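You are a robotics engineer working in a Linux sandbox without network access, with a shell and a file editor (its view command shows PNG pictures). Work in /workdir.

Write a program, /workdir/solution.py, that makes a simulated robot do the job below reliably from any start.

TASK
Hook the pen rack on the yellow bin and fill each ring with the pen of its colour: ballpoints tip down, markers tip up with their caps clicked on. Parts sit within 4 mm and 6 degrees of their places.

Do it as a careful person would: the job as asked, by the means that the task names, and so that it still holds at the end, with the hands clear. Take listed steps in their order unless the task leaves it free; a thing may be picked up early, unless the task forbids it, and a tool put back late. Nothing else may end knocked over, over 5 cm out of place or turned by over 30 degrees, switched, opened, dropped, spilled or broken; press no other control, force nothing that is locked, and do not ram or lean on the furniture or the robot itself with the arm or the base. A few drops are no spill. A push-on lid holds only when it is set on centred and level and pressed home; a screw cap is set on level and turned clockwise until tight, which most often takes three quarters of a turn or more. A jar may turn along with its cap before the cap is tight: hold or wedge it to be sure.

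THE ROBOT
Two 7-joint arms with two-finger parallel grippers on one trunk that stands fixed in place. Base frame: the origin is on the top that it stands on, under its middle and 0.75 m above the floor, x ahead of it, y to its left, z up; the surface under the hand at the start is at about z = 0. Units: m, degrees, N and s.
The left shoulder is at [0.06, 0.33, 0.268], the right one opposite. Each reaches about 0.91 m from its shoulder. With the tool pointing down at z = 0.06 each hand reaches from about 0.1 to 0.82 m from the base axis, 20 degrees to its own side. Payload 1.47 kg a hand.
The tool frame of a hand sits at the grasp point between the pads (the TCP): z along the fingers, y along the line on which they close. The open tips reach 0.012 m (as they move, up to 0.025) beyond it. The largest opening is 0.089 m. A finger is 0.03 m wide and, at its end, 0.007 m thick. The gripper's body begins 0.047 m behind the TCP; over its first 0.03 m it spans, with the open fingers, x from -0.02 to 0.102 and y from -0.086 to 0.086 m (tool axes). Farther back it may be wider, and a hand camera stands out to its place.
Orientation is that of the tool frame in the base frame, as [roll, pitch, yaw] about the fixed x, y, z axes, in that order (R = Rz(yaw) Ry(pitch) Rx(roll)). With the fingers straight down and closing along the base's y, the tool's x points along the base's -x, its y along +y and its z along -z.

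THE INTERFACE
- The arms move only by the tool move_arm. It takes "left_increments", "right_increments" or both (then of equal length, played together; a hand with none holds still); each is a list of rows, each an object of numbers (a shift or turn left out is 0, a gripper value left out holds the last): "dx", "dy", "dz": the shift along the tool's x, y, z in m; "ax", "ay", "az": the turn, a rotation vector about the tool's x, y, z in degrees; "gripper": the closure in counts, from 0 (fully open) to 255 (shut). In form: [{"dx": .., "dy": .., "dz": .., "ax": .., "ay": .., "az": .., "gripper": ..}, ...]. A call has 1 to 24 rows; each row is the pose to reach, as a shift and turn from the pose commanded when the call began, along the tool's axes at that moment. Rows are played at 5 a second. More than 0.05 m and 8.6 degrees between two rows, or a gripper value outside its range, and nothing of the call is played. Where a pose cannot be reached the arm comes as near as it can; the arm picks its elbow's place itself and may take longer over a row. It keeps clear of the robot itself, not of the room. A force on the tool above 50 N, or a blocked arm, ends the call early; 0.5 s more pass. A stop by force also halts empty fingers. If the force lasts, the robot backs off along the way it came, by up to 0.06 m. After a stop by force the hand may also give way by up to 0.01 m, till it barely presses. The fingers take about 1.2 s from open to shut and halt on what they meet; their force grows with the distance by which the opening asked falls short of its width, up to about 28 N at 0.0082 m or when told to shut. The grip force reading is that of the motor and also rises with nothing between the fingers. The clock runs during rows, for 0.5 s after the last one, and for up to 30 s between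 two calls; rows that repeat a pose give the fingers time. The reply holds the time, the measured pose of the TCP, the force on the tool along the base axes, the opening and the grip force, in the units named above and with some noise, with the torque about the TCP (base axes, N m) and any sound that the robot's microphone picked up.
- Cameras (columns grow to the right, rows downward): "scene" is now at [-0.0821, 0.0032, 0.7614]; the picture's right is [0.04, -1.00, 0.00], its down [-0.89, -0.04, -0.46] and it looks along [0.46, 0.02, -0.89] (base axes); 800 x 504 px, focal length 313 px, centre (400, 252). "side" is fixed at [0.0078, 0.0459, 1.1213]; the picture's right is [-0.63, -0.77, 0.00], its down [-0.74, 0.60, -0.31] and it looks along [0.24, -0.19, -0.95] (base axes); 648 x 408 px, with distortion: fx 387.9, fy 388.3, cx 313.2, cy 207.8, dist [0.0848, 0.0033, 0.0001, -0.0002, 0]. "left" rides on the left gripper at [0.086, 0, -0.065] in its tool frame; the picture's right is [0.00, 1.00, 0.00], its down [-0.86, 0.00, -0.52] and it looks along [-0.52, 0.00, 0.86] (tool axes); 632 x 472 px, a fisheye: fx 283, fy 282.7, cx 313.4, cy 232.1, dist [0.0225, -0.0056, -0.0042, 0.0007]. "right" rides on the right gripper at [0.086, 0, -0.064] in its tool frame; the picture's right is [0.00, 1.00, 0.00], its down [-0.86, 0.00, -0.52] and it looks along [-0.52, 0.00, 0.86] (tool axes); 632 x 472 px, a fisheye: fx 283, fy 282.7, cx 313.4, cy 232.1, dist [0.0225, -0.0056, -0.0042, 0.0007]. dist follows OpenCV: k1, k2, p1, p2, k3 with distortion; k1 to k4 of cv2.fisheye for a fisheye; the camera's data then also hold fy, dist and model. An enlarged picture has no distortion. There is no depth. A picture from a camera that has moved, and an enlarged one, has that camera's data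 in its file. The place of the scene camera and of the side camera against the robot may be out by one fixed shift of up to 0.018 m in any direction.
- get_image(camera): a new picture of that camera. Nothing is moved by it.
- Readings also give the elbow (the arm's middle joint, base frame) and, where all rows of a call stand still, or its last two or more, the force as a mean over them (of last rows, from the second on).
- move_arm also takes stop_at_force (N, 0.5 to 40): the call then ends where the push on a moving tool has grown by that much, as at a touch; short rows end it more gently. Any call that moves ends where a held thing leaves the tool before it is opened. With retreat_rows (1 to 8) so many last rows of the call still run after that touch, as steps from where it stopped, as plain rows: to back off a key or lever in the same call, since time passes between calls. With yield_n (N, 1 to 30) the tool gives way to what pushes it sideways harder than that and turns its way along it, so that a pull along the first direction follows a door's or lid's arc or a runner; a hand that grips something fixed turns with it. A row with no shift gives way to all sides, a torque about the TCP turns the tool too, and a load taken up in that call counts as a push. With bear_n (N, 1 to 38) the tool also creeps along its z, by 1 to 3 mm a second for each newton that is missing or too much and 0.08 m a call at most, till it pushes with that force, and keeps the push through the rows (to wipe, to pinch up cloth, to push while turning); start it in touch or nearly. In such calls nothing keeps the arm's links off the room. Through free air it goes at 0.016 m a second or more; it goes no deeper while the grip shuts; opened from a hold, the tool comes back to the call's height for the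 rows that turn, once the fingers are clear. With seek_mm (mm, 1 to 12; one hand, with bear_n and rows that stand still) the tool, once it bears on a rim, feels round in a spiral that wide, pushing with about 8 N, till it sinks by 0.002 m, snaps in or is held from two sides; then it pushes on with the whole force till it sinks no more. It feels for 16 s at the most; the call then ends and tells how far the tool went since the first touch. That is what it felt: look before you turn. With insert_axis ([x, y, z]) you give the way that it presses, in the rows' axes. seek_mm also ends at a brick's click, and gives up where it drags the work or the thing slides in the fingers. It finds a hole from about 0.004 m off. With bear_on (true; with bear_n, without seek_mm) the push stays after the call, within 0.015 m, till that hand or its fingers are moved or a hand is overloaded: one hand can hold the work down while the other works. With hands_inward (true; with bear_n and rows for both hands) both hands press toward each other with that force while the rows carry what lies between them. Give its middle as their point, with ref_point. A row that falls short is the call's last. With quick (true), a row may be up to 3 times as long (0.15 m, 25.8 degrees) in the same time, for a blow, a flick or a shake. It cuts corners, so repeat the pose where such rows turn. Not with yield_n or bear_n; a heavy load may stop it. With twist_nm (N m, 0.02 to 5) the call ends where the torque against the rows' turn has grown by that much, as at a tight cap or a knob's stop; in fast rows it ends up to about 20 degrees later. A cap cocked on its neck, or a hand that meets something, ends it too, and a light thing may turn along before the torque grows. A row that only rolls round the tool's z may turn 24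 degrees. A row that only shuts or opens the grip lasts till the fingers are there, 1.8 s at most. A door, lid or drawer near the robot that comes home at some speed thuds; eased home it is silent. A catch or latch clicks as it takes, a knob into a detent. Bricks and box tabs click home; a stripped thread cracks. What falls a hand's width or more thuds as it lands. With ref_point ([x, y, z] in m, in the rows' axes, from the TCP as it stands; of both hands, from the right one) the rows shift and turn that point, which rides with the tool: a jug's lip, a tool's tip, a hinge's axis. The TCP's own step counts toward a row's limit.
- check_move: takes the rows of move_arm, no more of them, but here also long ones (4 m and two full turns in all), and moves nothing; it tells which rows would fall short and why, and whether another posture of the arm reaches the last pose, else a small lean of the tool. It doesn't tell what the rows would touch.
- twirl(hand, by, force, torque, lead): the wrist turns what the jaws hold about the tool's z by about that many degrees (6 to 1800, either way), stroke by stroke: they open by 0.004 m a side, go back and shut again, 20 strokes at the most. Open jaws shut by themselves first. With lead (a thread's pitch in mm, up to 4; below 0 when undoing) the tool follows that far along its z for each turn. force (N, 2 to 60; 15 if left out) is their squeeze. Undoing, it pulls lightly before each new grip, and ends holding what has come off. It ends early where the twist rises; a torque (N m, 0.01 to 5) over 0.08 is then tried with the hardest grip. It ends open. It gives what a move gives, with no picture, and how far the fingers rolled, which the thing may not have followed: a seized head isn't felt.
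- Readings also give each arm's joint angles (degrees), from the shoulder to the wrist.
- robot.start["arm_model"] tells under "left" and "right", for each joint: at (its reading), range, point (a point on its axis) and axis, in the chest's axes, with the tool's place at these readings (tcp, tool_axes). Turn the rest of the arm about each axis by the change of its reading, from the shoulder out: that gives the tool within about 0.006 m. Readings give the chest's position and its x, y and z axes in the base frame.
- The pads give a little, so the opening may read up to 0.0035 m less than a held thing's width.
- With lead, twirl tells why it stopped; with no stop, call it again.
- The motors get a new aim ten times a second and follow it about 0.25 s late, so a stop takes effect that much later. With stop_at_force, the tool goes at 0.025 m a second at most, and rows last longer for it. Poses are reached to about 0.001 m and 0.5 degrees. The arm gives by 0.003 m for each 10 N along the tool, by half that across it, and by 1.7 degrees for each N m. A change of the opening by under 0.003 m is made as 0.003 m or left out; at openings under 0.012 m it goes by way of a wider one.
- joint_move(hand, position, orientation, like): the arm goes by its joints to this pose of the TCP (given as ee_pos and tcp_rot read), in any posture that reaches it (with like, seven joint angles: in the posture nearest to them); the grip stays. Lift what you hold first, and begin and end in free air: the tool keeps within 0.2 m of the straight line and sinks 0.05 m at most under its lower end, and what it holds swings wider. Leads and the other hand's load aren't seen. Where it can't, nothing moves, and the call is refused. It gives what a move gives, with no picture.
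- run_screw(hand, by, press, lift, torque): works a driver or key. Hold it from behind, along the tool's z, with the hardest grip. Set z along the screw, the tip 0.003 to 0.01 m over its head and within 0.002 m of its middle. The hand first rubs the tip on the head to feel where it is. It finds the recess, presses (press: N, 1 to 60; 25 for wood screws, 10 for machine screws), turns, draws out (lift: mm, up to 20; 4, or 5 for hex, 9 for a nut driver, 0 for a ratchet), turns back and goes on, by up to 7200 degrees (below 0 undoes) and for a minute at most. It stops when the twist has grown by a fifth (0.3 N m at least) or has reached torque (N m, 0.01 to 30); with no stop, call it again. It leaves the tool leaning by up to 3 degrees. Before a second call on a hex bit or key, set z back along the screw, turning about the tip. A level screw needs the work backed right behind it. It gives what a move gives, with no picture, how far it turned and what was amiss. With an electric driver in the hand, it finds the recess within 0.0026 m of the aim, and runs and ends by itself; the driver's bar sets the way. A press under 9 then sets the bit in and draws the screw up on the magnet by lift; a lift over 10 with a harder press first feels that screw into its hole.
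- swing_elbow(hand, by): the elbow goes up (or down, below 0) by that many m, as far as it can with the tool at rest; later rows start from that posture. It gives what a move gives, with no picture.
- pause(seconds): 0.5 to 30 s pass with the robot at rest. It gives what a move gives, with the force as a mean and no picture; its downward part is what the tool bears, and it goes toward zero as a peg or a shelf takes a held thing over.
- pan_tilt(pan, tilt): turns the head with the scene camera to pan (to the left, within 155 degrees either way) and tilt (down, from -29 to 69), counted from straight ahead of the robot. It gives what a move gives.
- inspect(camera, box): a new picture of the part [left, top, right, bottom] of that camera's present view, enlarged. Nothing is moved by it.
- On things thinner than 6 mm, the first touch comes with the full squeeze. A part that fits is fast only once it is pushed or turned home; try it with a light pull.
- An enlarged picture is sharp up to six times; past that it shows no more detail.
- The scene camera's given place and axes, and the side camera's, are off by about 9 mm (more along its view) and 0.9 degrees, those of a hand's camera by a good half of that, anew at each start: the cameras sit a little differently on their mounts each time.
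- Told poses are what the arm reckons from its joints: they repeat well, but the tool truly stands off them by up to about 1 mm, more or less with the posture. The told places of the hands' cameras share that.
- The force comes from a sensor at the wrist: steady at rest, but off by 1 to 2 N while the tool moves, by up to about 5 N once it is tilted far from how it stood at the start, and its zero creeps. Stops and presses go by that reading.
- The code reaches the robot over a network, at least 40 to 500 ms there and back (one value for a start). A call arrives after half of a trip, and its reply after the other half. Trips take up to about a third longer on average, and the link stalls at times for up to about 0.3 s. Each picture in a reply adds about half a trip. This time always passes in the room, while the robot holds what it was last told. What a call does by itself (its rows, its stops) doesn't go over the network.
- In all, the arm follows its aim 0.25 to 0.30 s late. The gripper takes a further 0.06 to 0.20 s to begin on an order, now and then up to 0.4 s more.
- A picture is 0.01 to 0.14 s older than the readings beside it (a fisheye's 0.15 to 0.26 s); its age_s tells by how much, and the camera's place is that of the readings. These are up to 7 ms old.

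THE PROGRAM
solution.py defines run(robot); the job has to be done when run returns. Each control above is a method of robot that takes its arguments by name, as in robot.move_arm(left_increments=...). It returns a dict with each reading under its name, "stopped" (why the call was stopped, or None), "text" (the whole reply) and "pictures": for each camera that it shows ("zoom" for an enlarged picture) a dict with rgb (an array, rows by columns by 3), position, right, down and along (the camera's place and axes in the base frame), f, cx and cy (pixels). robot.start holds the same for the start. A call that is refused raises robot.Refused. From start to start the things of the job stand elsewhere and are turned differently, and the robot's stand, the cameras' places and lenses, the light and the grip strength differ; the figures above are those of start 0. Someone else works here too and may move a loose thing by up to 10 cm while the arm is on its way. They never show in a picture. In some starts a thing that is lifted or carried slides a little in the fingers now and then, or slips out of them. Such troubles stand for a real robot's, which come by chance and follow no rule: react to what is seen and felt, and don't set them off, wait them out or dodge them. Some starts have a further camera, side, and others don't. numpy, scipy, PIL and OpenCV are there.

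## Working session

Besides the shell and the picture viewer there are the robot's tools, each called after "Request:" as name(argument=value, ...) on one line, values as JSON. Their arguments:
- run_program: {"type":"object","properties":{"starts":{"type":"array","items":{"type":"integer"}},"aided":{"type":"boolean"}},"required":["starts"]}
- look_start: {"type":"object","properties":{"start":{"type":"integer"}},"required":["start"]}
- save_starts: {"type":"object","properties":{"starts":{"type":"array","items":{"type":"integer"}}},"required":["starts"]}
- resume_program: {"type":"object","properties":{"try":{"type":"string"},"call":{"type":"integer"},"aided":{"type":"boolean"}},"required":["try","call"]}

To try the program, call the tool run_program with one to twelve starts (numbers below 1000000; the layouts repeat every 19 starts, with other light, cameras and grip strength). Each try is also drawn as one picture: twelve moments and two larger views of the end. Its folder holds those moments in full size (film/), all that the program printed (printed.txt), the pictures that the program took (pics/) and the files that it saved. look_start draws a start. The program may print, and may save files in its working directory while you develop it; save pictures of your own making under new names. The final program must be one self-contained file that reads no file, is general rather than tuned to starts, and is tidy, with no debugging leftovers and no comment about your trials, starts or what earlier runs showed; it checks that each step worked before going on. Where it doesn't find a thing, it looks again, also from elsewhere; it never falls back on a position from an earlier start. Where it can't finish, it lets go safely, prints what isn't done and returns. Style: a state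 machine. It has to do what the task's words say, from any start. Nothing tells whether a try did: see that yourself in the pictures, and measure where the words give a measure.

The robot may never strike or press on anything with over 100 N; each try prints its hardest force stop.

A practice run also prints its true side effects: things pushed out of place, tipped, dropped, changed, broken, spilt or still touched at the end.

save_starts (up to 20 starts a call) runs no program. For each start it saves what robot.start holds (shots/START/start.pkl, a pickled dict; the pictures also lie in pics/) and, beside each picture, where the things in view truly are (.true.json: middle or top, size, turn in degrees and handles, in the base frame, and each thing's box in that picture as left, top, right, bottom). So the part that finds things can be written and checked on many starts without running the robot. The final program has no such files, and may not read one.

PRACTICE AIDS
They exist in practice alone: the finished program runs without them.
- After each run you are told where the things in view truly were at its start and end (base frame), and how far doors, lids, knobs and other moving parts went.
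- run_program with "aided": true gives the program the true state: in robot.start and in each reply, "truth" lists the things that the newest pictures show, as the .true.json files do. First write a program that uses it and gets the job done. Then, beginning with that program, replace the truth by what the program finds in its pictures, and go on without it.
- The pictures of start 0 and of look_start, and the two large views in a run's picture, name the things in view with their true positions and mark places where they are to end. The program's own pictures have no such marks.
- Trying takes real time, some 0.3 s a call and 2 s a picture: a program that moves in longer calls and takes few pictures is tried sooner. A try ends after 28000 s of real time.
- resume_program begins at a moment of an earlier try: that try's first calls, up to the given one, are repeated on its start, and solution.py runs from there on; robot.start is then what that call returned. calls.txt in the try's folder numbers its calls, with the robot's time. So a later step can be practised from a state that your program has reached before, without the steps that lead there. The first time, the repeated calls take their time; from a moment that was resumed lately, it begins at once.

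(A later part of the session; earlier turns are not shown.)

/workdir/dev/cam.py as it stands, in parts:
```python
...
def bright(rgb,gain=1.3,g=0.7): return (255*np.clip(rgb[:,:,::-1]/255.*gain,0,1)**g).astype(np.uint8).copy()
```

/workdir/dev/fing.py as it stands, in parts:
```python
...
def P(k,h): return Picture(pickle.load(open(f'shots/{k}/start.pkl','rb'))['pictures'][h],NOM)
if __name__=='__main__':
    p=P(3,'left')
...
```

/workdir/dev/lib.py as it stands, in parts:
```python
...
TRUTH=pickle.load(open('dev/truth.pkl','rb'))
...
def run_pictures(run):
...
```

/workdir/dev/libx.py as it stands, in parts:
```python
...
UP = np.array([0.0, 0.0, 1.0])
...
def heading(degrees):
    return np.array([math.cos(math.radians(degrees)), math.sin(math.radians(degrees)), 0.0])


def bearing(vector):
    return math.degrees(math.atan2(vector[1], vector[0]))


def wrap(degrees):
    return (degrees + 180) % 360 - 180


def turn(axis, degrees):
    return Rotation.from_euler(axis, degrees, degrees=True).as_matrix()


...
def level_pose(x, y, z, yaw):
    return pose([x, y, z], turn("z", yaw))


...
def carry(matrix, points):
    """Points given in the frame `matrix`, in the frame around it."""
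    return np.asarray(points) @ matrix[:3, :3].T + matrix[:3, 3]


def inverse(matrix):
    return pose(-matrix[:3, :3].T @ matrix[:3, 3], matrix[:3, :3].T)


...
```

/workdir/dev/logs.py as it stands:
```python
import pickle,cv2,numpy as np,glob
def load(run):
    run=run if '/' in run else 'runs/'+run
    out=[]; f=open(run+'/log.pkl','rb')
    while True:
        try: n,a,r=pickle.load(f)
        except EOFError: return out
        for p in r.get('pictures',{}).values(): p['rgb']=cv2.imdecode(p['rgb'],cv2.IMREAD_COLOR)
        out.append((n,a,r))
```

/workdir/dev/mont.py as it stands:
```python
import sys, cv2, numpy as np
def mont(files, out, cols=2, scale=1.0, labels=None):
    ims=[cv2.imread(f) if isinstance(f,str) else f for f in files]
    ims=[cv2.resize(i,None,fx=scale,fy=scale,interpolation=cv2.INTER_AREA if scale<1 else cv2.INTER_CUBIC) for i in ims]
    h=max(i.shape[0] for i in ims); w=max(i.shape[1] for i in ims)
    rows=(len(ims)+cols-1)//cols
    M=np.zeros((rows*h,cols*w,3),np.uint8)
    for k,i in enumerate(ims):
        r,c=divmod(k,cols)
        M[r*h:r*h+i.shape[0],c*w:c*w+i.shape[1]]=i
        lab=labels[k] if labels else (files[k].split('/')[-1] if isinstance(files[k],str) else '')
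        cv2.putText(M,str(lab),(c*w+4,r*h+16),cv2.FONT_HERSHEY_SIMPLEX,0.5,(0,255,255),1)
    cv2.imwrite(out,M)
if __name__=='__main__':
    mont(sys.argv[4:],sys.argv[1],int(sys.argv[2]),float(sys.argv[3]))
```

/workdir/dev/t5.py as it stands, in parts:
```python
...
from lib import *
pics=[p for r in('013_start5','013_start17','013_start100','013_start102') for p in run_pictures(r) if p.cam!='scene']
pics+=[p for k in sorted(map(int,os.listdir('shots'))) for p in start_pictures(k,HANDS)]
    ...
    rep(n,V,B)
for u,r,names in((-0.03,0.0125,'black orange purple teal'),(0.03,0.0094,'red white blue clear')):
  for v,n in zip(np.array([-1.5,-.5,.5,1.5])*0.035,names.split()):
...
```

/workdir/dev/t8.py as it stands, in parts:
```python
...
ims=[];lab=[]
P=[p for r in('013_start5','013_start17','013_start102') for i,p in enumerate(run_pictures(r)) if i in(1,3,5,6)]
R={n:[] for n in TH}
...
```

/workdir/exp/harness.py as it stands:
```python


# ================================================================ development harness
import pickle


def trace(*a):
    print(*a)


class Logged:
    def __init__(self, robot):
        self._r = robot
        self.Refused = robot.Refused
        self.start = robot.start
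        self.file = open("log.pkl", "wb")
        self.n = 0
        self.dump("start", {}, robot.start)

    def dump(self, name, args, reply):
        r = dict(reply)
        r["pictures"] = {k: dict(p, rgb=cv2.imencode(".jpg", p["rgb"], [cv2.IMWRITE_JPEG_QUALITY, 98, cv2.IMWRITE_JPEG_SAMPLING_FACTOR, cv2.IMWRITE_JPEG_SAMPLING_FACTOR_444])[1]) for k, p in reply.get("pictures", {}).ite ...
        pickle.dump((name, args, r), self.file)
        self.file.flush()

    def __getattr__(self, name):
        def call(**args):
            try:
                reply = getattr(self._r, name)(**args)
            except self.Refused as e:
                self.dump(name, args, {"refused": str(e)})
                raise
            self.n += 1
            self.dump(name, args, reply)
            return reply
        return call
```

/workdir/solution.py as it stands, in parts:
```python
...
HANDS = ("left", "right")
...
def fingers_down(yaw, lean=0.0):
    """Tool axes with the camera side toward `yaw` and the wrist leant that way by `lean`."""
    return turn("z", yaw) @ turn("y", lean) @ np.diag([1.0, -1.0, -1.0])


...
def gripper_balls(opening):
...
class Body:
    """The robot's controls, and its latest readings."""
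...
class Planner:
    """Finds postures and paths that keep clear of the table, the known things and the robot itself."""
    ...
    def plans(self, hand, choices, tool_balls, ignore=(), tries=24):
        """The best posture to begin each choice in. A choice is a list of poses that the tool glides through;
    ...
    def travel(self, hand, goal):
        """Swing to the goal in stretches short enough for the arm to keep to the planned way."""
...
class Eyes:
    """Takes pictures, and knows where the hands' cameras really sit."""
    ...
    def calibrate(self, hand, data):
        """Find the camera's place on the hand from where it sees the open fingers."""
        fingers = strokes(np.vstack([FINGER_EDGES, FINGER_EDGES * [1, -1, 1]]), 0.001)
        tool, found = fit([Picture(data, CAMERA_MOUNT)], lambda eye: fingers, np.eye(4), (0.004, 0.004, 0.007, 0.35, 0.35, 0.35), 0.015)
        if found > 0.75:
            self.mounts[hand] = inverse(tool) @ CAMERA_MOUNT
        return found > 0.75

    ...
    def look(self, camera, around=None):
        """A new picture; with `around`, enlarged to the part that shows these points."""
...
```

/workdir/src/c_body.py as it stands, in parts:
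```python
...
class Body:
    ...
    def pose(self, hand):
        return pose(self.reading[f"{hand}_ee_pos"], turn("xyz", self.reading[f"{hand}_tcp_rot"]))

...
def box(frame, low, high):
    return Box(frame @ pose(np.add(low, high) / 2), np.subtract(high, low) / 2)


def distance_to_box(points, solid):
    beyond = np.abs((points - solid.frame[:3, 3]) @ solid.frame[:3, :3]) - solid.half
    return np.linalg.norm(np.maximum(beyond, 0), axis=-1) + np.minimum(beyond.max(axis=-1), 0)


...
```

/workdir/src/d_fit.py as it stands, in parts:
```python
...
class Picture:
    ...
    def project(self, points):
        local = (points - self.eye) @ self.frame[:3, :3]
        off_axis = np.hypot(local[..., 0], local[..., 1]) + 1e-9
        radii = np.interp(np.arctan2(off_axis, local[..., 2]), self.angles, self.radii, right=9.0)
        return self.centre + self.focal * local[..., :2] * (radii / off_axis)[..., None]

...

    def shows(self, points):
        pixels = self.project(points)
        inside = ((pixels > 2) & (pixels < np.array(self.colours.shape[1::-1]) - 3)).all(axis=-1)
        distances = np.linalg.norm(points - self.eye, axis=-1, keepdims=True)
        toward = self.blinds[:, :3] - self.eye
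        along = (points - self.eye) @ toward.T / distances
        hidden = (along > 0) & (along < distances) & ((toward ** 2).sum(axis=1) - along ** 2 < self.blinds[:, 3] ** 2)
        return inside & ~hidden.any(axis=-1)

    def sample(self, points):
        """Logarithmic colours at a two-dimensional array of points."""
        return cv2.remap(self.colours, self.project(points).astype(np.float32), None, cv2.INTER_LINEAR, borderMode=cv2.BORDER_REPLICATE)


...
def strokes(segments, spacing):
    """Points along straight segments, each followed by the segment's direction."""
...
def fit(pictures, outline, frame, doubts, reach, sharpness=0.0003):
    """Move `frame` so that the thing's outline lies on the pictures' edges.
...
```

```bash
cd /workdir; cat > src/f_things.py <<'E'


# ---------------------------------------------------------------- the things of the job

# Each paint's hue, and the saturations from which it begins to count and counts in full.
HUES = {"red": (2, 0.35, 0.7), "orange": (33, 0.3, 0.6), "yellow": (55, 0.6, 1.0), "green": (112, 0.15, 0.3),
        "teal": (180, 0.42, 0.65), "blue": (-140, 0.25, 0.5), "purple": (-89, 0.15, 0.35)}
PAINTS = [*HUES, "white", "black"]

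# How a thing looks when it rests on the table. `rest` is its pose in a level frame on the table. `wanted` and
# `unwanted` are groups of (point in that frame, paint); the first wanted point is the one that is searched for.
Pattern = namedtuple("Pattern", "rest wanted unwanted")


def circle(middle, radius, count):
    return np.array([np.r_[middle + radius * heading(angle), heading(angle + 90)] for angle in np.arange(count) * 360 / count])


def polyline(corners, spacing):
    return strokes(list(zip(corners, corners[1:])), spacing)


class Bin:
    """Origin on the table under its middle, x toward its low front."""
    name = "bin"
    middle = np.array([0, 0, 0.055])
    rim = [(0.119, 0.081, 0.055), (0.083, 0.081, 0.11), (-0.119, 0.081, 0.11), (-0.119, -0.081, 0.11),
           (0.083, -0.081, 0.11), (0.119, -0.081, 0.055), (0.119, 0.081, 0.055)]
    edges = polyline(rim, 0.003)
    boxes = [((-0.119, -0.081, 0), (-0.098, 0.081, 0.11)), ((-0.119, -0.081, 0), (0.119, 0.081, 0.056)),
             ((-0.119, -0.081, 0), (0.1, -0.07, 0.11)), ((-0.119, 0.07, 0), (0.1, 0.081, 0.11))]

    def __init__(self):
        sides = [polyline(self.rim[first:last + 1], 0.02)[:, :3] for first, last in ((0, 2), (2, 3), (3, 5), (5, 6))]
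        wanted = [[(point * [0.93, 0.88, 1], "yellow") for point in side] for side in sides]
        unwanted = [[(point * [1.1, 1.15, 1], "yellow") for side in sides for point in side]]
        self.patterns = [Pattern(np.eye(4), [[((0.03, 0, 0.1), "yellow")] + wanted[3] + wanted[0] + wanted[2] + wanted[1]], unwanted)]

    def outline(self, eye):
        return self.edges


class Rack:
    """Origin on its plate under the middle of its tab, x toward the ballpoints' row."""
    name = "rack"
    middle = np.array([-0.0095, 0, 0])
    width = 0.0075
    height = 0.046
    depth = 0.042
    seat = pose([-0.0555, 0, 0.114])
    holes = {colour: np.array([row, (place - 1.5) * 0.035, 0.0]) for row, colours in
             ((-0.0303, "black orange purple teal"), (0.0303, "red white blue clear")) for place, colour in enumerate(colours.split())}
    boxes = [((-0.068, -0.083, -0.046), (0.049, 0.083, 0.0)), ((-0.004, -0.023, 0), (0.004, 0.023, 0.03))]
    balls = np.array([(x, y, -0.022, 0.026) for x in (-0.048, -0.01, 0.028) for y in (-0.062, -0.021, 0.021, 0.062)])

    def __init__(self):
        radii = {colour: (0.0091, 0.0158) if hole[0] < 0 else (0.006, 0.0128) for colour, hole in self.holes.items()}
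        self.edges = np.vstack([circle(self.holes[colour], radius, 24) for colour in radii for radius in radii[colour]])
        top = UP * self.height
        rings = {colour: [(point, colour) for point in circle(self.holes[colour] + top, np.mean(radii[colour]), 6)[:, :3]] for colour in radii}
        wanted = [rings["red"] + rings["orange"], rings["teal"] + rings["blue"] + rings["purple"], rings["black"] + rings["white"]]
        self.patterns = [Pattern(pose(top), wanted, [[(self.holes[colour] * [0, 1, 0] + top, colour) for colour in ("red", "teal", "orange", "blue")]])]

    def outline(self, eye):
        return self.edges


class Round:
    """A pen or a cap. Origin at the end that goes down, x along it.

    `profile` lists (place, radius) along it, `stripes` (end, paint) and `clip` is a line beside it, all in mm."""

    def __init__(self, name, profile, stripes, clip=None):
        self.name, self.profile = name, np.array(profile) / 1000
        self.length, self.radius = self.profile[-1, 0], self.profile[:, 1].max()
        self.middle = np.array([self.length / 2, 0, 0])
        self.width = 2 * self.radius_at(self.length / 2)
        self.marks = np.array([0] + [end for end, _ in stripes]) / 1000
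        self.stripes = [[((place, 0, 0), paint) for place in np.linspace(start + 0.004, end - 0.004, max(2, round((end - start) / 0.01)))]
                        for start, end, (_, paint) in zip(self.marks, self.marks[1:], stripes) if paint]
        self.boxes = [((0, -self.radius, -self.radius), (self.length, self.radius, self.radius))]
        places = np.linspace(self.radius, self.length - self.radius, math.ceil(self.length / self.radius / 1.3))
        self.balls = np.array([(place, 0, 0, self.radius) for place in places])
        lines = [[(*one, 0), (*other, 0)] for one, other in zip(self.profile, self.profile[1:]) if other[0] - one[0] > 0.003]
        self.sides = strokes(lines + ([] if clip is None else [np.array(clip) / 1000]), 0.002)
        self.patterns = [self.resting(pose(UP * self.radius), 0.007)]

    def radius_at(self, place):
        return np.interp(place, *self.profile.T)

    def resting(self, rest, beyond):
        """Its stripes' paints have to be there, and to stop at both flanks and both ends."""
        wanted = [[(carry(rest, point), paint) for point, paint in stripe] for stripe in self.stripes]
        unwanted = [[(point + [0, side * (self.radius + 0.007), 0], paint) for stripe in wanted for point, paint in stripe] for side in (-1, 1)]
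        unwanted.append([(carry(rest, (place, 0, 0)) + [way * steps * beyond, 0, 0], stripe[0][1]) for steps in (1, 1.5, 2)
                         for place, way, stripe in ((0, -1, wanted[0]), (self.length, 1, wanted[-1]))])
        wanted.sort(key=lambda stripe: (stripe[0][1] == "white" and self.name != "white", -len(stripe)))
        return Pattern(rest, wanted, unwanted)

    def outline(self, eye):
        distance = np.linalg.norm(eye[1:])
        toward = np.r_[0, eye[1:]] / distance
        aside = np.cross([1, 0, 0], toward)
        edges = []
        for side in (-aside, aside):
            radii = self.sides[:, 1:2]
            points = self.sides[:, :1] * [1, 0, 0] + radii * side / np.sqrt(np.maximum(0.1, 1 - (radii / distance) ** 2))
            edges.append(np.c_[points, self.sides[:, 3:4] * [1, 0, 0] + self.sides[:, 4:5] * side])
        for mark in self.marks:
            end_on = (mark == 0 and eye[0] < 0) or (mark == self.marks[-1] and eye[0] > self.length)
            facing, angles = -toward if end_on else toward, np.linspace(-0.9, 0.9, 9)[:, None]
            points = [mark, 0, 0] + self.radius_at(mark) * (np.cos(angles) * facing + np.sin(angles) * aside)
            edges.append(np.c_[points, np.cos(angles) * aside - np.sin(angles) * facing])
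        return np.vstack(edges)


def make_things():
    barrel = [(0, 7.0), (2, 7.5), (18, 7.5), (18.1, 8.5), (102, 8.5)]
    capped = barrel + [(102.1, 8.75), (136, 8.75), (144, 7.5)]
    bare = barrel + [(102.1, 6.5), (118, 6.5), (128, 3.5), (128.1, 2.4), (136, 1.2)]
    slim = [(0, 1.3), (16, 4.5), (16.1, 5.2), (50, 5.2), (50.1, 4.75), (130, 4.75), (130.1, 2.75), (139, 2.75)]
    clip = [(88, 8, 0), (124, 8, 0)]
    things = [Rack(),
              Round("black", capped, [(19, "black"), (62, "white"), (144, "black")]),
              Round("teal", capped, [(82, "teal"), (102, "white"), (144, "teal")]),
              *[Round(colour, bare, [(82, colour), (128, "white")]) for colour in ("orange", "purple")],
              *[Round(f"{colour} cap", [(0, 8.75), (34, 8.75), (42, 7.5)], [(42, colour)]) for colour in ("orange", "purple")],
              Round("red", slim, [(66, "red"), (88, "white"), (139, "red")], clip),
              Round("white", slim, [(130, "white"), (139, "green")], clip),
              Round("blue", slim, [(66, "blue"), (88, "white"), (139, "blue")], clip),
              Round("clear", slim, [(16, None), (50, "black"), (139, "white")], clip)]
    for cap in things[5:7]:
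        cap.patterns.insert(0, cap.resting(pose([0, 0, 0], turn("y", -90)), 0.014))
    return {thing.name: thing for thing in [Bin(), *things]}


# ---------------------------------------------------------------- finding things by their paint

CELL = 0.002
MAP_CORNER = np.array([-0.4, -1.0, 0.006])
MAP_SIZE = (700, 1000)
Sighting = namedtuple("Sighting", "worth match grain pose")


def ramp(values, low, high):
    return np.clip((values - low) / (high - low), 0, 1)


def paints_in(colours, lighter):
    """How much of each paint there is in logarithmic colours that are so much lighter than what lies around them."""
    red, green, blue = np.moveaxis(colours, -1, 0)
    warm, leafy = red - (green + blue) / 2, (green - blue) * 0.866
    hues, saturation = np.degrees(np.arctan2(leafy, warm)), np.hypot(warm, leafy)
    shares = [ramp(saturation, weak, strong) * ramp(np.abs(wrap(hues - hue)), 17, 11) for hue, weak, strong in HUES.values()]
    return np.array(shares + [ramp(lighter, 0.03, 0.25) * ramp(saturation, 0.5, 0.3), ramp(lighter, -0.2, -0.5) * ramp(saturation, 0.5, 0.3)])


class PaintMap:
    """The paints that a picture shows, laid out on the table."""

    def __init__(self, picture):
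        self.picture, self.eye = picture, picture.eye
        points = MAP_CORNER + CELL * np.moveaxis(np.mgrid[:MAP_SIZE[0], :MAP_SIZE[1], :1][..., 0], 0, -1)
        colours = picture.sample(points)
        light = colours.mean(axis=2)
        around = cv2.medianBlur(((light - 2.5) * 80).clip(0, 255).astype(np.uint8), 31) / np.float32(80) + 2.5
        shown = np.kron(picture.shows(points[2::5, 2::5]), np.ones((5, 5), bool)) & picture.frames(points)
        shown[[0, -1]], shown[:, [0, -1]] = False, False
        self.paints = paints_in(colours, light - around) * shown

    def grain(self, point):
        """The length on the table that one pixel covers there."""
        return np.linalg.norm(point - self.eye) ** 2 / self.eye[2] / self.picture.focal[0]

    def stretch(self, heights):
        """How much farther from the camera a point at this height appears on the map."""
        return (self.eye[2] - MAP_CORNER[2]) / np.maximum(0.01, self.eye[2] - heights)

    def share(self, places, ways, group):
        """How much of a group's paints is there, for patterns at these places and ways (complex numbers)."""
        points = np.array([point for point, _ in group], np.float32)
        seen = (places[:, None] + ways[:, None] * (points[:, 0] + 1j * points[:, 1]) - complex(*self.eye[:2])) * self.stretch(points[:, 2])
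        cells = (seen + complex(*(self.eye - MAP_CORNER)[:2])) / CELL + (0.5 + 0.5j)
        rows, columns = cells.real.astype(np.int32).clip(0, MAP_SIZE[0] - 1), cells.imag.astype(np.int32).clip(0, MAP_SIZE[1] - 1)
        return self.paints[[PAINTS.index(paint) for _, paint in group], rows, columns].mean(axis=1)

    def matches(self, pattern):
        """Places, ways and matches at which the pattern fits at all."""
        first, paint = pattern.wanted[0][0]
        cells = np.argwhere(self.paints[PAINTS.index(paint)] > 0.5)
        cells = cells[np.random.default_rng(0).permutation(len(cells))[:6000]]
        firsts = (self.eye[:2] + (MAP_CORNER[:2] + cells * CELL - self.eye[:2]) / self.stretch(first[2])) @ [1, 1j]
        ways = np.tile(np.exp(1j * np.radians(np.arange(0, 360, 4))), len(cells)).astype(np.complex64)
        places = (np.repeat(firsts, 90) - ways * complex(*first[:2])).astype(np.complex64)
        promising = self.share(places, ways, pattern.wanted[0][::math.ceil(len(pattern.wanted[0]) / 5)]) > 0.45
        places, ways = places[promising], ways[promising]
        matches = np.ones(len(places))
        for group in pattern.wanted:
            matches *= ((self.share(places, ways, group) + 0.1) / 1.1) ** (1 / len(pattern.wanted))
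            places, ways, matches = (values[matches > 0.4] for values in (places, ways, matches))
        return places, ways, matches - np.max([self.share(places, ways, group) for group in pattern.unwanted], axis=0)

    def search(self, thing):
        """Where the thing may rest: the best few matches of its patterns, each worth less if seen from afar."""
        sightings = []
        for pattern in thing.patterns:
            places, ways, matches = self.matches(pattern)
            middles = places + ways * complex(*carry(pattern.rest, thing.middle)[:2])
            for _ in range(3):
                if matches.max(initial=0) < 0.35:
                    break
                best = matches.argmax()
                found = level_pose(places[best].real, places[best].imag, 0, np.angle(ways[best], deg=True)) @ pattern.rest
                grain = self.grain(carry(found, thing.middle))
                sightings.append(Sighting(matches[best] * (1.1 - min(0.9, 80 * grain)), matches[best], grain, found))
                matches[np.abs(middles - middles[best]) < 0.04] = 0
        return sorted(sightings, key=lambda sighting: -sighting.worth)
E
python3 - <<'E'
s=open('/workdir/src/d_fit.py').read()
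s=s.replace('''    def shows(self, points):
        pixels = self.project(points)
        inside = ((pixels > 2) & (pixels < np.array(self.colours.shape[1::-1]) - 3)).all(axis=-1)
''','''    def frames(self, points):
        pixels = self.project(points)
        return ((pixels > 2) & (pixels < np.array(self.colours.shape[1::-1]) - 3)).all(axis=-1)

    def shows(self, points):
''').replace("return inside & ~hidden.any(axis=-1)","return self.frames(points) & ~hidden.any(axis=-1)")
open('/workdir/src/d_fit.py','w').write(s)
E
cat > dev/t7.py <<'E'
import sys; sys.path.insert(0,'dev')
from lib import *
TH=make_things()
def mid(t,F): return carry(F,t.middle)
def truepose(n,k):
    x,y,a=TRUTH[k%19][n]; return level_pose(x,y,0,a)@TH[n].patterns[0].rest
def check(pics,tag):
    S={n:[] for n in TH}; t=time.time()
    for p in pics:
        m=PaintMap(p)
        for n,th in TH.items(): S[n]+=[(s,p.cam) for s in m.search(th)]
    out=[]; k=pics[0].k; order=list(TH)
    for n,l in S.items():
        T=truepose(n,k); l.sort(key=lambda s:-s[0].worth)
        gone=order[1:order.index(n)]
        def expl(s):
            for g in gone:
                if any(distance_to_box(mid(TH[n],s.pose),box(truepose(g,k),*b))<0.03 for b in TH[g].boxes): return True
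        ok=[np.linalg.norm((mid(TH[n],s.pose)-mid(TH[n],T))[:2])<0.035 for s,_ in l]
        g=[s for (s,c),o in zip(l,ok) if o]; b=[s for (s,c),o in zip(l,ok) if not o and not expl(s)]
        flip='' if not g or g[0].pose[:3,0]@T[:3,0]>0.9 else 'F'
        gw,bw=(g[0].worth if g else 0),(b[0].worth if b else 0)
        out.append(f"{n[:3]+n[-3:]*('cap' in n)}:{gw:.2f}{flip}/{bw:.2f}{'!!' if bw>gw else ''}")
    print(tag,' '.join(out),round(time.time()-t,1))
if __name__=='__main__':
    for r in('013_start5','013_start17','013_start100','013_start102'):
        P=run_pictures(r); check(P[:4],r[4:]+' hand'); check(P[4:5],r[4:]+' scn '); check(P[5:],r[4:]+' zoom')
E
python3 dev/t7.py
```

```text
start5 hand bin:0.96/0.61 rac:0.57/0.00 bla:0.85/0.49 tea:0.73/0.00 ora:0.98/0.44 pur:0.65/0.53 oracap:0.98/0.58 purcap:0.97/0.95 red:0.54/0.00 whi:0.87/0.00 blu:0.00/0.00 cle:0.95/0.58 6.0
start5 scn  bin:0.58/0.48 rac:0.43/0.00 bla:0.00/0.49!! tea:0.00/0.00 ora:0.83/0.44 pur:0.63/0.67!! oracap:0.83/0.53 purcap:0.81/0.50 red:0.00/0.67!! whi:0.00/0.00 blu:0.00/0.00 cle:0.67/0.60 1.8
start5 zoom bin:0.69/0.56 rac:0.00/0.40!! bla:0.00/0.76!! tea:0.00/0.00 ora:1.00/0.48 pur:0.87/0.77 oracap:0.98/0.66 purcap:0.97/0.00 red:0.00/0.00 whi:0.00/0.00 blu:0.00/0.00 cle:0.70/0.70 3.1
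start17 hand bin:0.96/0.71 rac:0.98/0.00 bla:0.00/0.68!! tea:0.00/0.00 ora:0.77/0.42 pur:0.67/0.53 oracap:0.87/0.69 purcap:0.84F/0.69 red:0.00/0.29!! whi:0.96/0.42 blu:0.00/0.00 cle:0.91/0.79 6.6
start17 scn  bin:0.57F/0.52 rac:0.72/0.25 bla:0.68/0.58 tea:0.81/0.00 ora:0.55/0.29 pur:0.53/0.35 oracap:0.63/0.72!! purcap:0.00/0.00 red:0.47/0.00 whi:0.42/0.00 blu:0.46/0.00 cle:0.00/0.50!! 1.6
start17 zoom bin:0.71F/0.62 rac:0.97/0.00 bla:0.77/0.72 tea:0.00/0.00 ora:0.77/0.57 pur:0.68/0.47 oracap:0.94/0.93 purcap:0.00/0.74!! red:0.64/0.00 whi:0.98/0.00 blu:0.78/0.00 cle:0.74/0.72 2.3
start100 hand bin:0.96/0.61 rac:0.64/0.00 bla:0.88/0.55 tea:0.62/0.00 ora:0.98/0.44 pur:0.59/0.52 oracap:0.99/0.00 purcap:0.98/0.71 red:0.43/0.35 whi:0.97/0.00 blu:0.30/0.00 cle:0.95/0.64 4.9
start100 scn  bin:0.63/0.51 rac:0.46/0.37 bla:0.00/0.49!! tea:0.00/0.00 ora:0.81/0.41 pur:0.68/0.64 oracap:0.88/0.89!! purcap:0.87/0.62 red:0.00/0.72!! whi:0.00/0.00 blu:0.00/0.00 cle:0.83/0.62 2.0
start100 zoom bin:0.76F/0.62 rac:0.00/0.42!! bla:0.00/0.69!! tea:0.00/0.00 ora:1.00/0.53 pur:0.89/0.79 oracap:0.99/0.99!! purcap:0.98/0.00 red:0.00/0.00 whi:0.00/0.33!! blu:0.00/0.00 cle:0.96/0.68 2.9
start102 hand bin:0.92/0.69 rac:0.89/0.42 bla:0.90/0.45 tea:0.00/0.00 ora:0.95/0.56 pur:0.98/0.51 oracap:0.88/0.89!! purcap:0.95/0.00 red:0.64/0.47 whi:0.99/0.00 blu:0.60/0.54 cle:0.93/0.67 5.3
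start102 scn  bin:0.71/0.61 rac:0.87/0.00 bla:0.78/0.47 tea:0.90/0.00 ora:0.83/0.45 pur:0.86/0.61 oracap:0.83/0.89!! purcap:0.88/0.00 red:0.60/0.00 whi:0.89/0.00 blu:0.60/0.00 cle:0.88/0.40 2.0
start102 zoom bin:0.79/0.68 rac:0.99/0.00 bla:0.80/0.59 tea:0.42F/0.00 ora:0.90/0.49 pur:0.93/0.66 oracap:0.95/0.47 purcap:0.98/0.00 red:0.92/0.00 whi:0.98/0.00 blu:0.93/0.00 cle:0.98/0.72 2.3
```

```bash
cd /workdir; cat > dev/t9.py <<'E'
import sys; sys.path.insert(0,'dev')
from lib import *
def overlay(p,pts,F,pad=15,size=480,gain=1.2,extra=None):
    px=p.project(carry(F,pts[:,:3])); lo=np.maximum(px.min(0)-pad,0).astype(int); hi=np.minimum(px.max(0)+pad,p.data['rgb'].shape[1::-1]).astype(int)
    im=bright(p.data['rgb'][lo[1]:hi[1],lo[0]:hi[0]],gain,0.8); s=size/max(im.shape[:2]); im=cv2.resize(im,None,fx=s,fy=s,interpolation=cv2.INTER_CUBIC)
    for q in px: cv2.circle(im,tuple(np.rint((q-lo+0.5)*s-0.5).astype(int)),1,(255,0,255),-1)
    return im
if __name__=='__main__':
    TH=make_things(); ims=[]
    P=[p for r in('013_start5','013_start17','013_start102') for p in run_pictures(r)]
    for i in (0,3,8,10,15,17):
        p=P[i]; x,y,a=TRUTH[p.k%19]['bin']; ims.append(overlay(p,TH['bin'].edges[::3],level_pose(x,y,0,a)))
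    mont(ims,'dev/m.png',3,1,['']*6)
E
python3 dev/t9.py
```

```text
(no output)
```

View /workdir/dev/m.png

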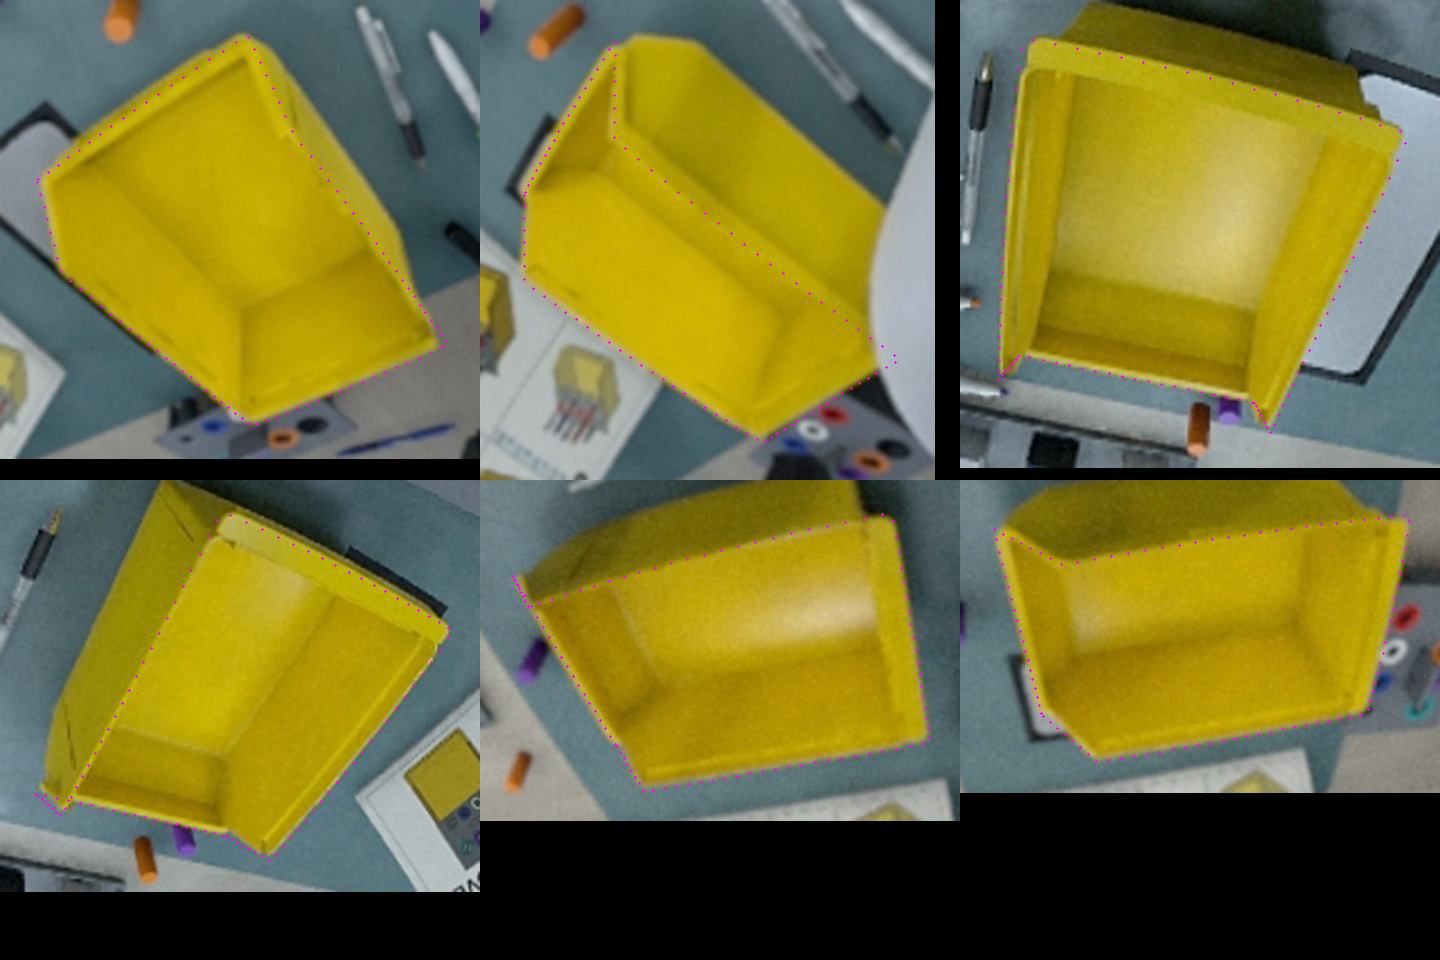

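```bash
cd /workdir; cat > dev/t10.py <<'E'
import sys; sys.path.insert(0,'dev')
from t9 import *
TH=make_things()
R={r:run_pictures(r)[:4] for r in('013_start5','013_start17','013_start100','013_start102')}
# per-edge fits
E={'left':[(0.075,0.081,0.11),(-0.112,0.081,0.11)],'right':[(0.075,-0.081,0.11),(-0.112,-0.081,0.11)],'back':[(-0.119,0.07,0.11),(-0.119,-0.07,0.11)],
'backin':[(-0.1,0.06,0.11),(-0.1,-0.06,0.11)],'front':[(0.119,0.07,0.055),(0.119,-0.07,0.055)],'slopeL':[(0.119,0.081,0.055),(0.083,0.081,0.11)],'slopeR':[(0.119,-0.081,0.055),(0.083,-0.081,0.11)],
'baseL':[(0.07,0.072,0.0),(-0.09,0.072,0.0)],'baseR':[(0.07,-0.072,0.0),(-0.09,-0.072,0.0)],'baseB':[(-0.1,0.06,0),(-0.1,-0.06,0)],'baseF':[(0.09,0.06,0),(0.09,-0.06,0)]}
for r,P in R.items():
    x,y,a=TRUTH[P[0].k%19]['bin']; T=level_pose(x,y,0,a)
    F,f=fit(P,TH['bin'].outline,T,(0.01,0.01,0,0,0,3),0.02,0.0006); print(r,np.round((inverse(T)@F)[:3,3]*1000,1),round(bearing(F[:3,0]),2),round(f,2))
    for n,seg in E.items():
        out=[]
        for p in P:
            d=[0,0,0,0,0,0]; ax=1 if n[-1] in 'LRt' and n!='front' else 0
            if n.startswith('slope'): ax=0
            d[ax]=0.004
            G,g=fit([p],lambda e:strokes([seg],0.003),F,d,0.008,0.0004); e=carry(inverse(F),p.eye)
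            out.append(f"{(seg[0][ax]+(inverse(F)@G)[ax,3])*1000:7.1f}({g:.1f},{e[ax]*100:4.0f})")
        print('  ',n.ljust(7),' '.join(out))
E
python3 dev/t10.py
```

```text
013_start5 [1.9 0.7 0. ] -90.08 0.21
   left       82.0(0.2, -15)    81.7(0.1, -23)    73.9(0.0, -31)    72.2(0.1, -40)
   right     -79.3(0.5, -15)   -81.2(0.1, -23)   -80.7(0.0, -31)   -81.9(0.0, -40)
   back     -112.7(0.0,  25)  -113.7(0.0,  19)  -119.1(0.2,  13)  -119.0(0.2,   7)
   backin   -112.1(0.1,  25)  -113.4(0.1,  19)  -113.2(0.0,  13)  -118.5(0.2,   7)
   front     120.8(0.0,  25)   116.8(0.0,  19)   116.2(0.0,  13)   121.9(0.3,   7)
   slopeL    110.7(0.3,  25)   111.2(0.2,  19)   111.6(0.0,  13)   111.5(0.1,   7)
   slopeR    115.4(0.0,  25)   118.4(0.2,  19)   124.3(0.2,  13)   123.0(0.4,   7)
   baseL      77.4(0.0, -15)    78.7(0.0, -23)    79.3(0.0, -31)    81.0(0.0, -40)
   baseR     -75.4(0.2, -15)   -74.7(0.0, -23)   -74.4(0.0, -31)   -74.1(0.0, -40)
   baseB    -106.2(0.0,  25)  -104.7(0.0,  19)  -103.2(0.0,  13)  -118.7(0.0,   7)
   baseF      87.3(0.2,  25)   106.0(0.0,  19)    81.9(0.0,  13)   100.6(0.0,   7)
013_start17 [-1.8 -0.6  0. ] -44.05 0.49
   left       81.5(0.8,   8)    78.6(0.9,  -1)    77.6(0.7, -11)    76.6(0.7, -21)
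   right     -76.6(0.9,   8)   -77.7(1.0,  -1)   -83.4(0.1, -11)   -81.3(0.6, -21)
   back     -119.0(1.0, -25)  -119.1(1.0, -23)  -119.0(0.9, -20)  -122.9(0.9, -17)
   backin   -105.8(0.8, -25)  -106.1(0.7, -23)  -104.6(0.7, -20)  -103.8(0.5, -17)
   front     114.2(1.0, -25)   113.3(1.0, -23)   113.3(0.7, -20)   114.0(0.4, -17)
   slopeL    119.0(0.0, -25)   121.4(0.4, -23)   116.4(0.1, -20)   114.5(0.3, -17)
   slopeR    118.6(0.0, -25)   125.7(0.4, -23)   108.1(0.3, -20)   110.8(0.5, -17)
   baseL      79.1(0.3,   8)    74.2(0.3,  -1)    76.5(0.7, -11)    78.8(0.1, -21)
   baseR     -72.9(0.7,   8)   -71.5(0.4,  -1)   -75.4(0.2, -11)   -74.1(0.0, -21)
   baseB    -102.0(1.0, -25)  -102.6(1.0, -23)  -103.1(1.0, -20)  -103.8(1.0, -17)
   baseF      89.6(0.4, -25)    87.3(0.3, -23)    88.0(0.6, -20)    87.2(0.3, -17)
013_start100 [ 1.1 -0.3  0. ] -89.78 0.38
   left       82.4(0.2, -14)    76.8(0.4, -21)    75.5(0.2, -29)    74.4(0.4, -36)
   right     -77.8(0.4, -14)   -80.7(0.5, -21)   -80.9(0.5, -29)   -81.4(0.3, -36)
   back     -112.8(0.2,  26)  -113.4(0.1,  19)  -118.9(0.2,  12)  -118.8(0.3,   6)
   backin   -112.4(0.2,  26)  -113.1(0.1,  19)  -113.4(0.1,  12)  -118.7(0.3,   6)
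   front     122.2(0.0,  26)   119.0(0.0,  19)   116.8(0.4,  12)   120.6(0.5,   6)
   slopeL    112.8(0.3,  26)   111.8(0.3,  19)   112.2(0.5,  12)   112.7(0.5,   6)
   slopeR    121.2(0.0,  26)   118.7(0.7,  19)   116.7(0.5,  12)   122.9(0.3,   6)
   baseL      79.3(0.0, -14)    76.5(0.0, -21)    81.3(0.0, -29)    69.7(0.0, -36)
   baseR     -74.7(0.5, -14)   -73.4(0.0, -21)   -69.7(0.0, -29)   -68.3(0.0, -36)
   baseB    -106.8(0.1,  26)  -105.2(0.0,  19)  -103.4(0.0,  12)   -98.2(0.0,   6)
   baseF      99.7(0.0,  26)   107.2(0.0,  19)    83.6(0.0,  12)   105.7(0.1,   6)
013_start102 [-1.4 -1.7  0. ] -89.47 0.33
   left       74.4(0.7, -18)    75.3(0.7, -21)    74.6(0.7, -23)    75.2(0.6, -25)
   right     -81.0(0.3, -18)   -80.6(0.5, -21)   -80.9(0.7, -23)   -80.5(0.4, -25)
   back     -118.6(0.6, -20)  -118.1(0.3, -11)  -118.2(0.7,  -1)  -112.6(0.1,   9)
   backin   -104.2(0.2, -20)  -100.0(0.2, -11)  -118.1(0.8,  -1)  -112.3(0.1,   9)
   front     116.1(0.5, -20)   117.1(0.3, -11)   116.1(0.1,  -1)   118.7(0.0,   9)
   slopeL    115.7(0.2, -20)   114.2(0.2, -11)   113.6(0.2,  -1)   113.5(0.5,   9)
   slopeR    112.4(0.3, -20)   116.8(0.5, -11)   116.9(0.6,  -1)   118.7(0.5,   9)
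   baseL      77.2(0.2, -18)    62.4(0.0, -21)    68.4(0.0, -23)    66.3(0.0, -25)
   baseR     -72.4(0.0, -18)   -74.0(0.0, -21)   -71.5(0.0, -23)   -70.6(0.0, -25)
   baseB    -101.8(1.0, -20)  -100.5(0.0, -11)   -97.1(0.1,  -1)   -99.7(0.0,   9)
   baseF      90.7(0.1, -20)    89.5(0.3, -11)    87.8(0.2,  -1)    84.7(0.1,   9)
```

```bash
cd /workdir; cat > exp/e5.py <<'E'
def run(robot):
    robot=Logged(robot); b=Body(robot); P=Planner(b); E=Eyes(b); s=robot.start
    for h in HANDS: print('cal',E.calibrate(h,s['pictures'][h]))
    t=[t for t in s['truth'] if t['name']=='parts bin'][0]; print(t)
    BN=level_pose(*t['centre'][:2],0,-89); P.seen_around=BN[:3,3]
    P.solids={'bin':[box(BN,*x) for x in Bin.boxes],'leaflet':[box(level_pose(0.682,-0.213,0,-99),(-0.21,-0.1,0),(0.21,0.1,0.265))]}
    pl=P.plans('right',[[pose([0.16,-0.72,0.36],fingers_down(y))] for y in(0,90,180,270)],gripper_balls(0.088)); P.travel('right',pl[0].posture)
    h='left'
    for u,v,z,yaw,lean in[(0.0,0.0,0.25,180,0),(-0.1,0.0,0.2,180,0),(-0.2,0.0,0.13,180,35),(-0.0555,0,0.2,-90,0),(-0.0555,0,0.25,90,0),(-0.05,-0.12,0.15,-90,30),(0.08,-0.1,0.17,-45,20),(0.05,0,0.22,0,0),(-0.225,0,0.23,-90,0),(-0.225,0,0.23,90,0)]:
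        T=BN@pose([u,v,z],fingers_down(yaw,lean)); pl=P.plans(h,[[T]],gripper_balls(0.088))
        if not pl: print('no',u,v); continue
        P.travel(h,pl[0].posture); E.look(h)
E
cat src/*.py exp/harness.py exp/e5.py > solution.py
```

```text
(no output)
```

Request:
run_program(starts=[1], aided=true)

```text
start 1: the program ran to its end; ended at 49 s after 32 calls; force stops 0; side effects: none; picture: runs/014_start1/film.png
truly, at the start (base frame, m): pen rack middle [0.487, 0.139, 0.038], turned 98.0 degrees; permanent marker middle [0.251, 0.098, 0.009], turned 14.0 degrees; chart marker middle [0.178, -0.211, 0.008], turned 169.0 degrees; chart marker middle [0.189, -0.29, 0.008], turned 167.0 degrees; chart marker middle [0.191, 0.273, 0.009], turned -83.0 degrees; ballpoint pen middle [0.27, 0.278, 0.005], turned 161.0 degrees; ballpoint pen middle [0.186, -0.023, 0.005], turned -173.0 degrees; ballpoint pen middle [0.486, 0.3, 0.005], turned -76.0 degrees; ballpoint pen middle [0.25, -0.075, 0.005], turned -1.0 degrees; marker cap middle [0.455, -0.3, 0.021], turned -125.0 degrees; marker cap middle [0.313, -0.261, 0.021], turned -43.0 degrees; parts bin middle [0.381, -0.086, 0.055], turned -89.0 degrees; marker cap middle [0.264, 0.045, 0.01], turned 14.0 degrees; clear pen button middle [0.249, -0.145, 0.005], slid to -0.0 (shut 0.0, open 0.005); jack carrier middle [0.33, -0.38, 0.023], turned -90.0 degrees; marker cap middle [0.198, 0.219, 0.009], turned -83.0 degrees
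truly, at the end (base frame, m): pen rack middle [0.487, 0.139, 0.038], turned 98.0 degrees; permanent marker middle [0.251, 0.098, 0.009], turned 14.0 degrees; chart marker middle [0.178, -0.211, 0.008], turned 169.0 degrees; chart marker middle [0.189, -0.29, 0.008], turned 167.0 degrees; chart marker middle [0.191, 0.273, 0.009], turned -83.0 degrees; ballpoint pen middle [0.27, 0.278, 0.005], turned 161.0 degrees; ballpoint pen middle [0.186, -0.023, 0.005], turned -173.0 degrees; ballpoint pen middle [0.486, 0.3, 0.005], turned -76.0 degrees; ballpoint pen middle [0.25, -0.075, 0.005], turned -1.0 degrees; marker cap middle [0.455, -0.3, 0.021], turned -125.0 degrees; marker cap middle [0.313, -0.261, 0.021], turned -43.0 degrees; marker cap middle [0.264, 0.045, 0.01], turned 14.0 degrees; blue pen button middle [0.418, 0.282, 0.005], slid to -0.0 (shut 0.0, open 0.005); parts bin middle [0.381, -0.086, 0.055], turned -89.0 degrees; marker cap middle [0.198, 0.219, 0.009], turned -83.0 degrees; cable box lid middle [0.506, -0.1, -0.001], turned to -0.0 degrees (shut 0.0, open 105.0)
truly, parts that move: clear pen button slides from 0 (shut) to 5 (open) mm: -0 at the start, -0 to -0 on the way, -0 at the end; white pen button slides from 0 (shut) to 5 (open) mm: -0 at the start, -0 to -0 on the way, -0 at the end; cable box lid turns from 0 (shut) to 105 (open) degrees: -0 at the start, -0 to -0 on the way, -0 at the end; blue pen button slides from 0 (shut) to 5 (open) mm: -0 at the start, -0 to -0 on the way, -0 at the end
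cal True
cal True
{'name': 'parts bin', 'centre': [0.381, -0.086, 0.055], 'size': [0.238, 0.162, 0.11], 'yaw': -89.0, 'tilt': 0, 'foot_top_z': [0.0, 0.11]}
swing right [-0.  0.  0.  0.  0. -0. -0.] 2.7
swing right [ 1. -0. -0.  0. -0.  0.  0.] 5.2
swing left [-2.  0.  2. -0. -1.  0.  1.] 11.6
swing left [ 0. -0.  0. -0. -0.  0.  0.] 14.1
swing left [-4.  0.  4. -0.  1.  1. -1.] 17.3
swing left [-12.  -0.  12.  -0.  -1.   0.   1.] 23.3
swing left [-5. -0.  5.  0. -0. -0.  0.] 28.8
swing left [-2.  0.  3. -0.  0. -0. -0.] 33.2
swing left [-1.  0.  1. -1. -0.  1.  0.] 36.1
swing left [-0. -0.  0.  0. -0. -0. -0.] 38.5
swing left [ 2. -0. -1.  0. -1. -0.  0.] 42.8
swing left [-3.  0.  2.  0.  1. -0. -1.] 48.3
```

```bash
cd /workdir; cat > dev/t11.py <<'E'
import sys; sys.path.insert(0,'dev')
from t9 import *
TH=make_things(); P=run_pictures('014_start1'); F=level_pose(0.381,-0.086,0,-89)
ims=[overlay(p,TH['bin'].edges[::4],F,size=520) for p in P]; print([np.round(carry(inverse(F),p.eye),2) for p in P])
mont([ims[i] for i in (0,2,3,5,6,7)],'dev/m.png',3,1,['']*len(ims))
E
python3 dev/t11.py
```

```text
[array([-0.08,  0.  ,  0.31]), array([-0.18,  0.  ,  0.26]), array([-0.3 ,  0.  ,  0.13]), array([-0.06, -0.08,  0.26]), array([-0.05,  0.08,  0.31]), array([-0.05, -0.22,  0.16]), array([ 0.15, -0.17,  0.2 ]), array([ 0.13, -0.  ,  0.28]), array([-0.23, -0.08,  0.29]), array([-0.22,  0.08,  0.29])]
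```

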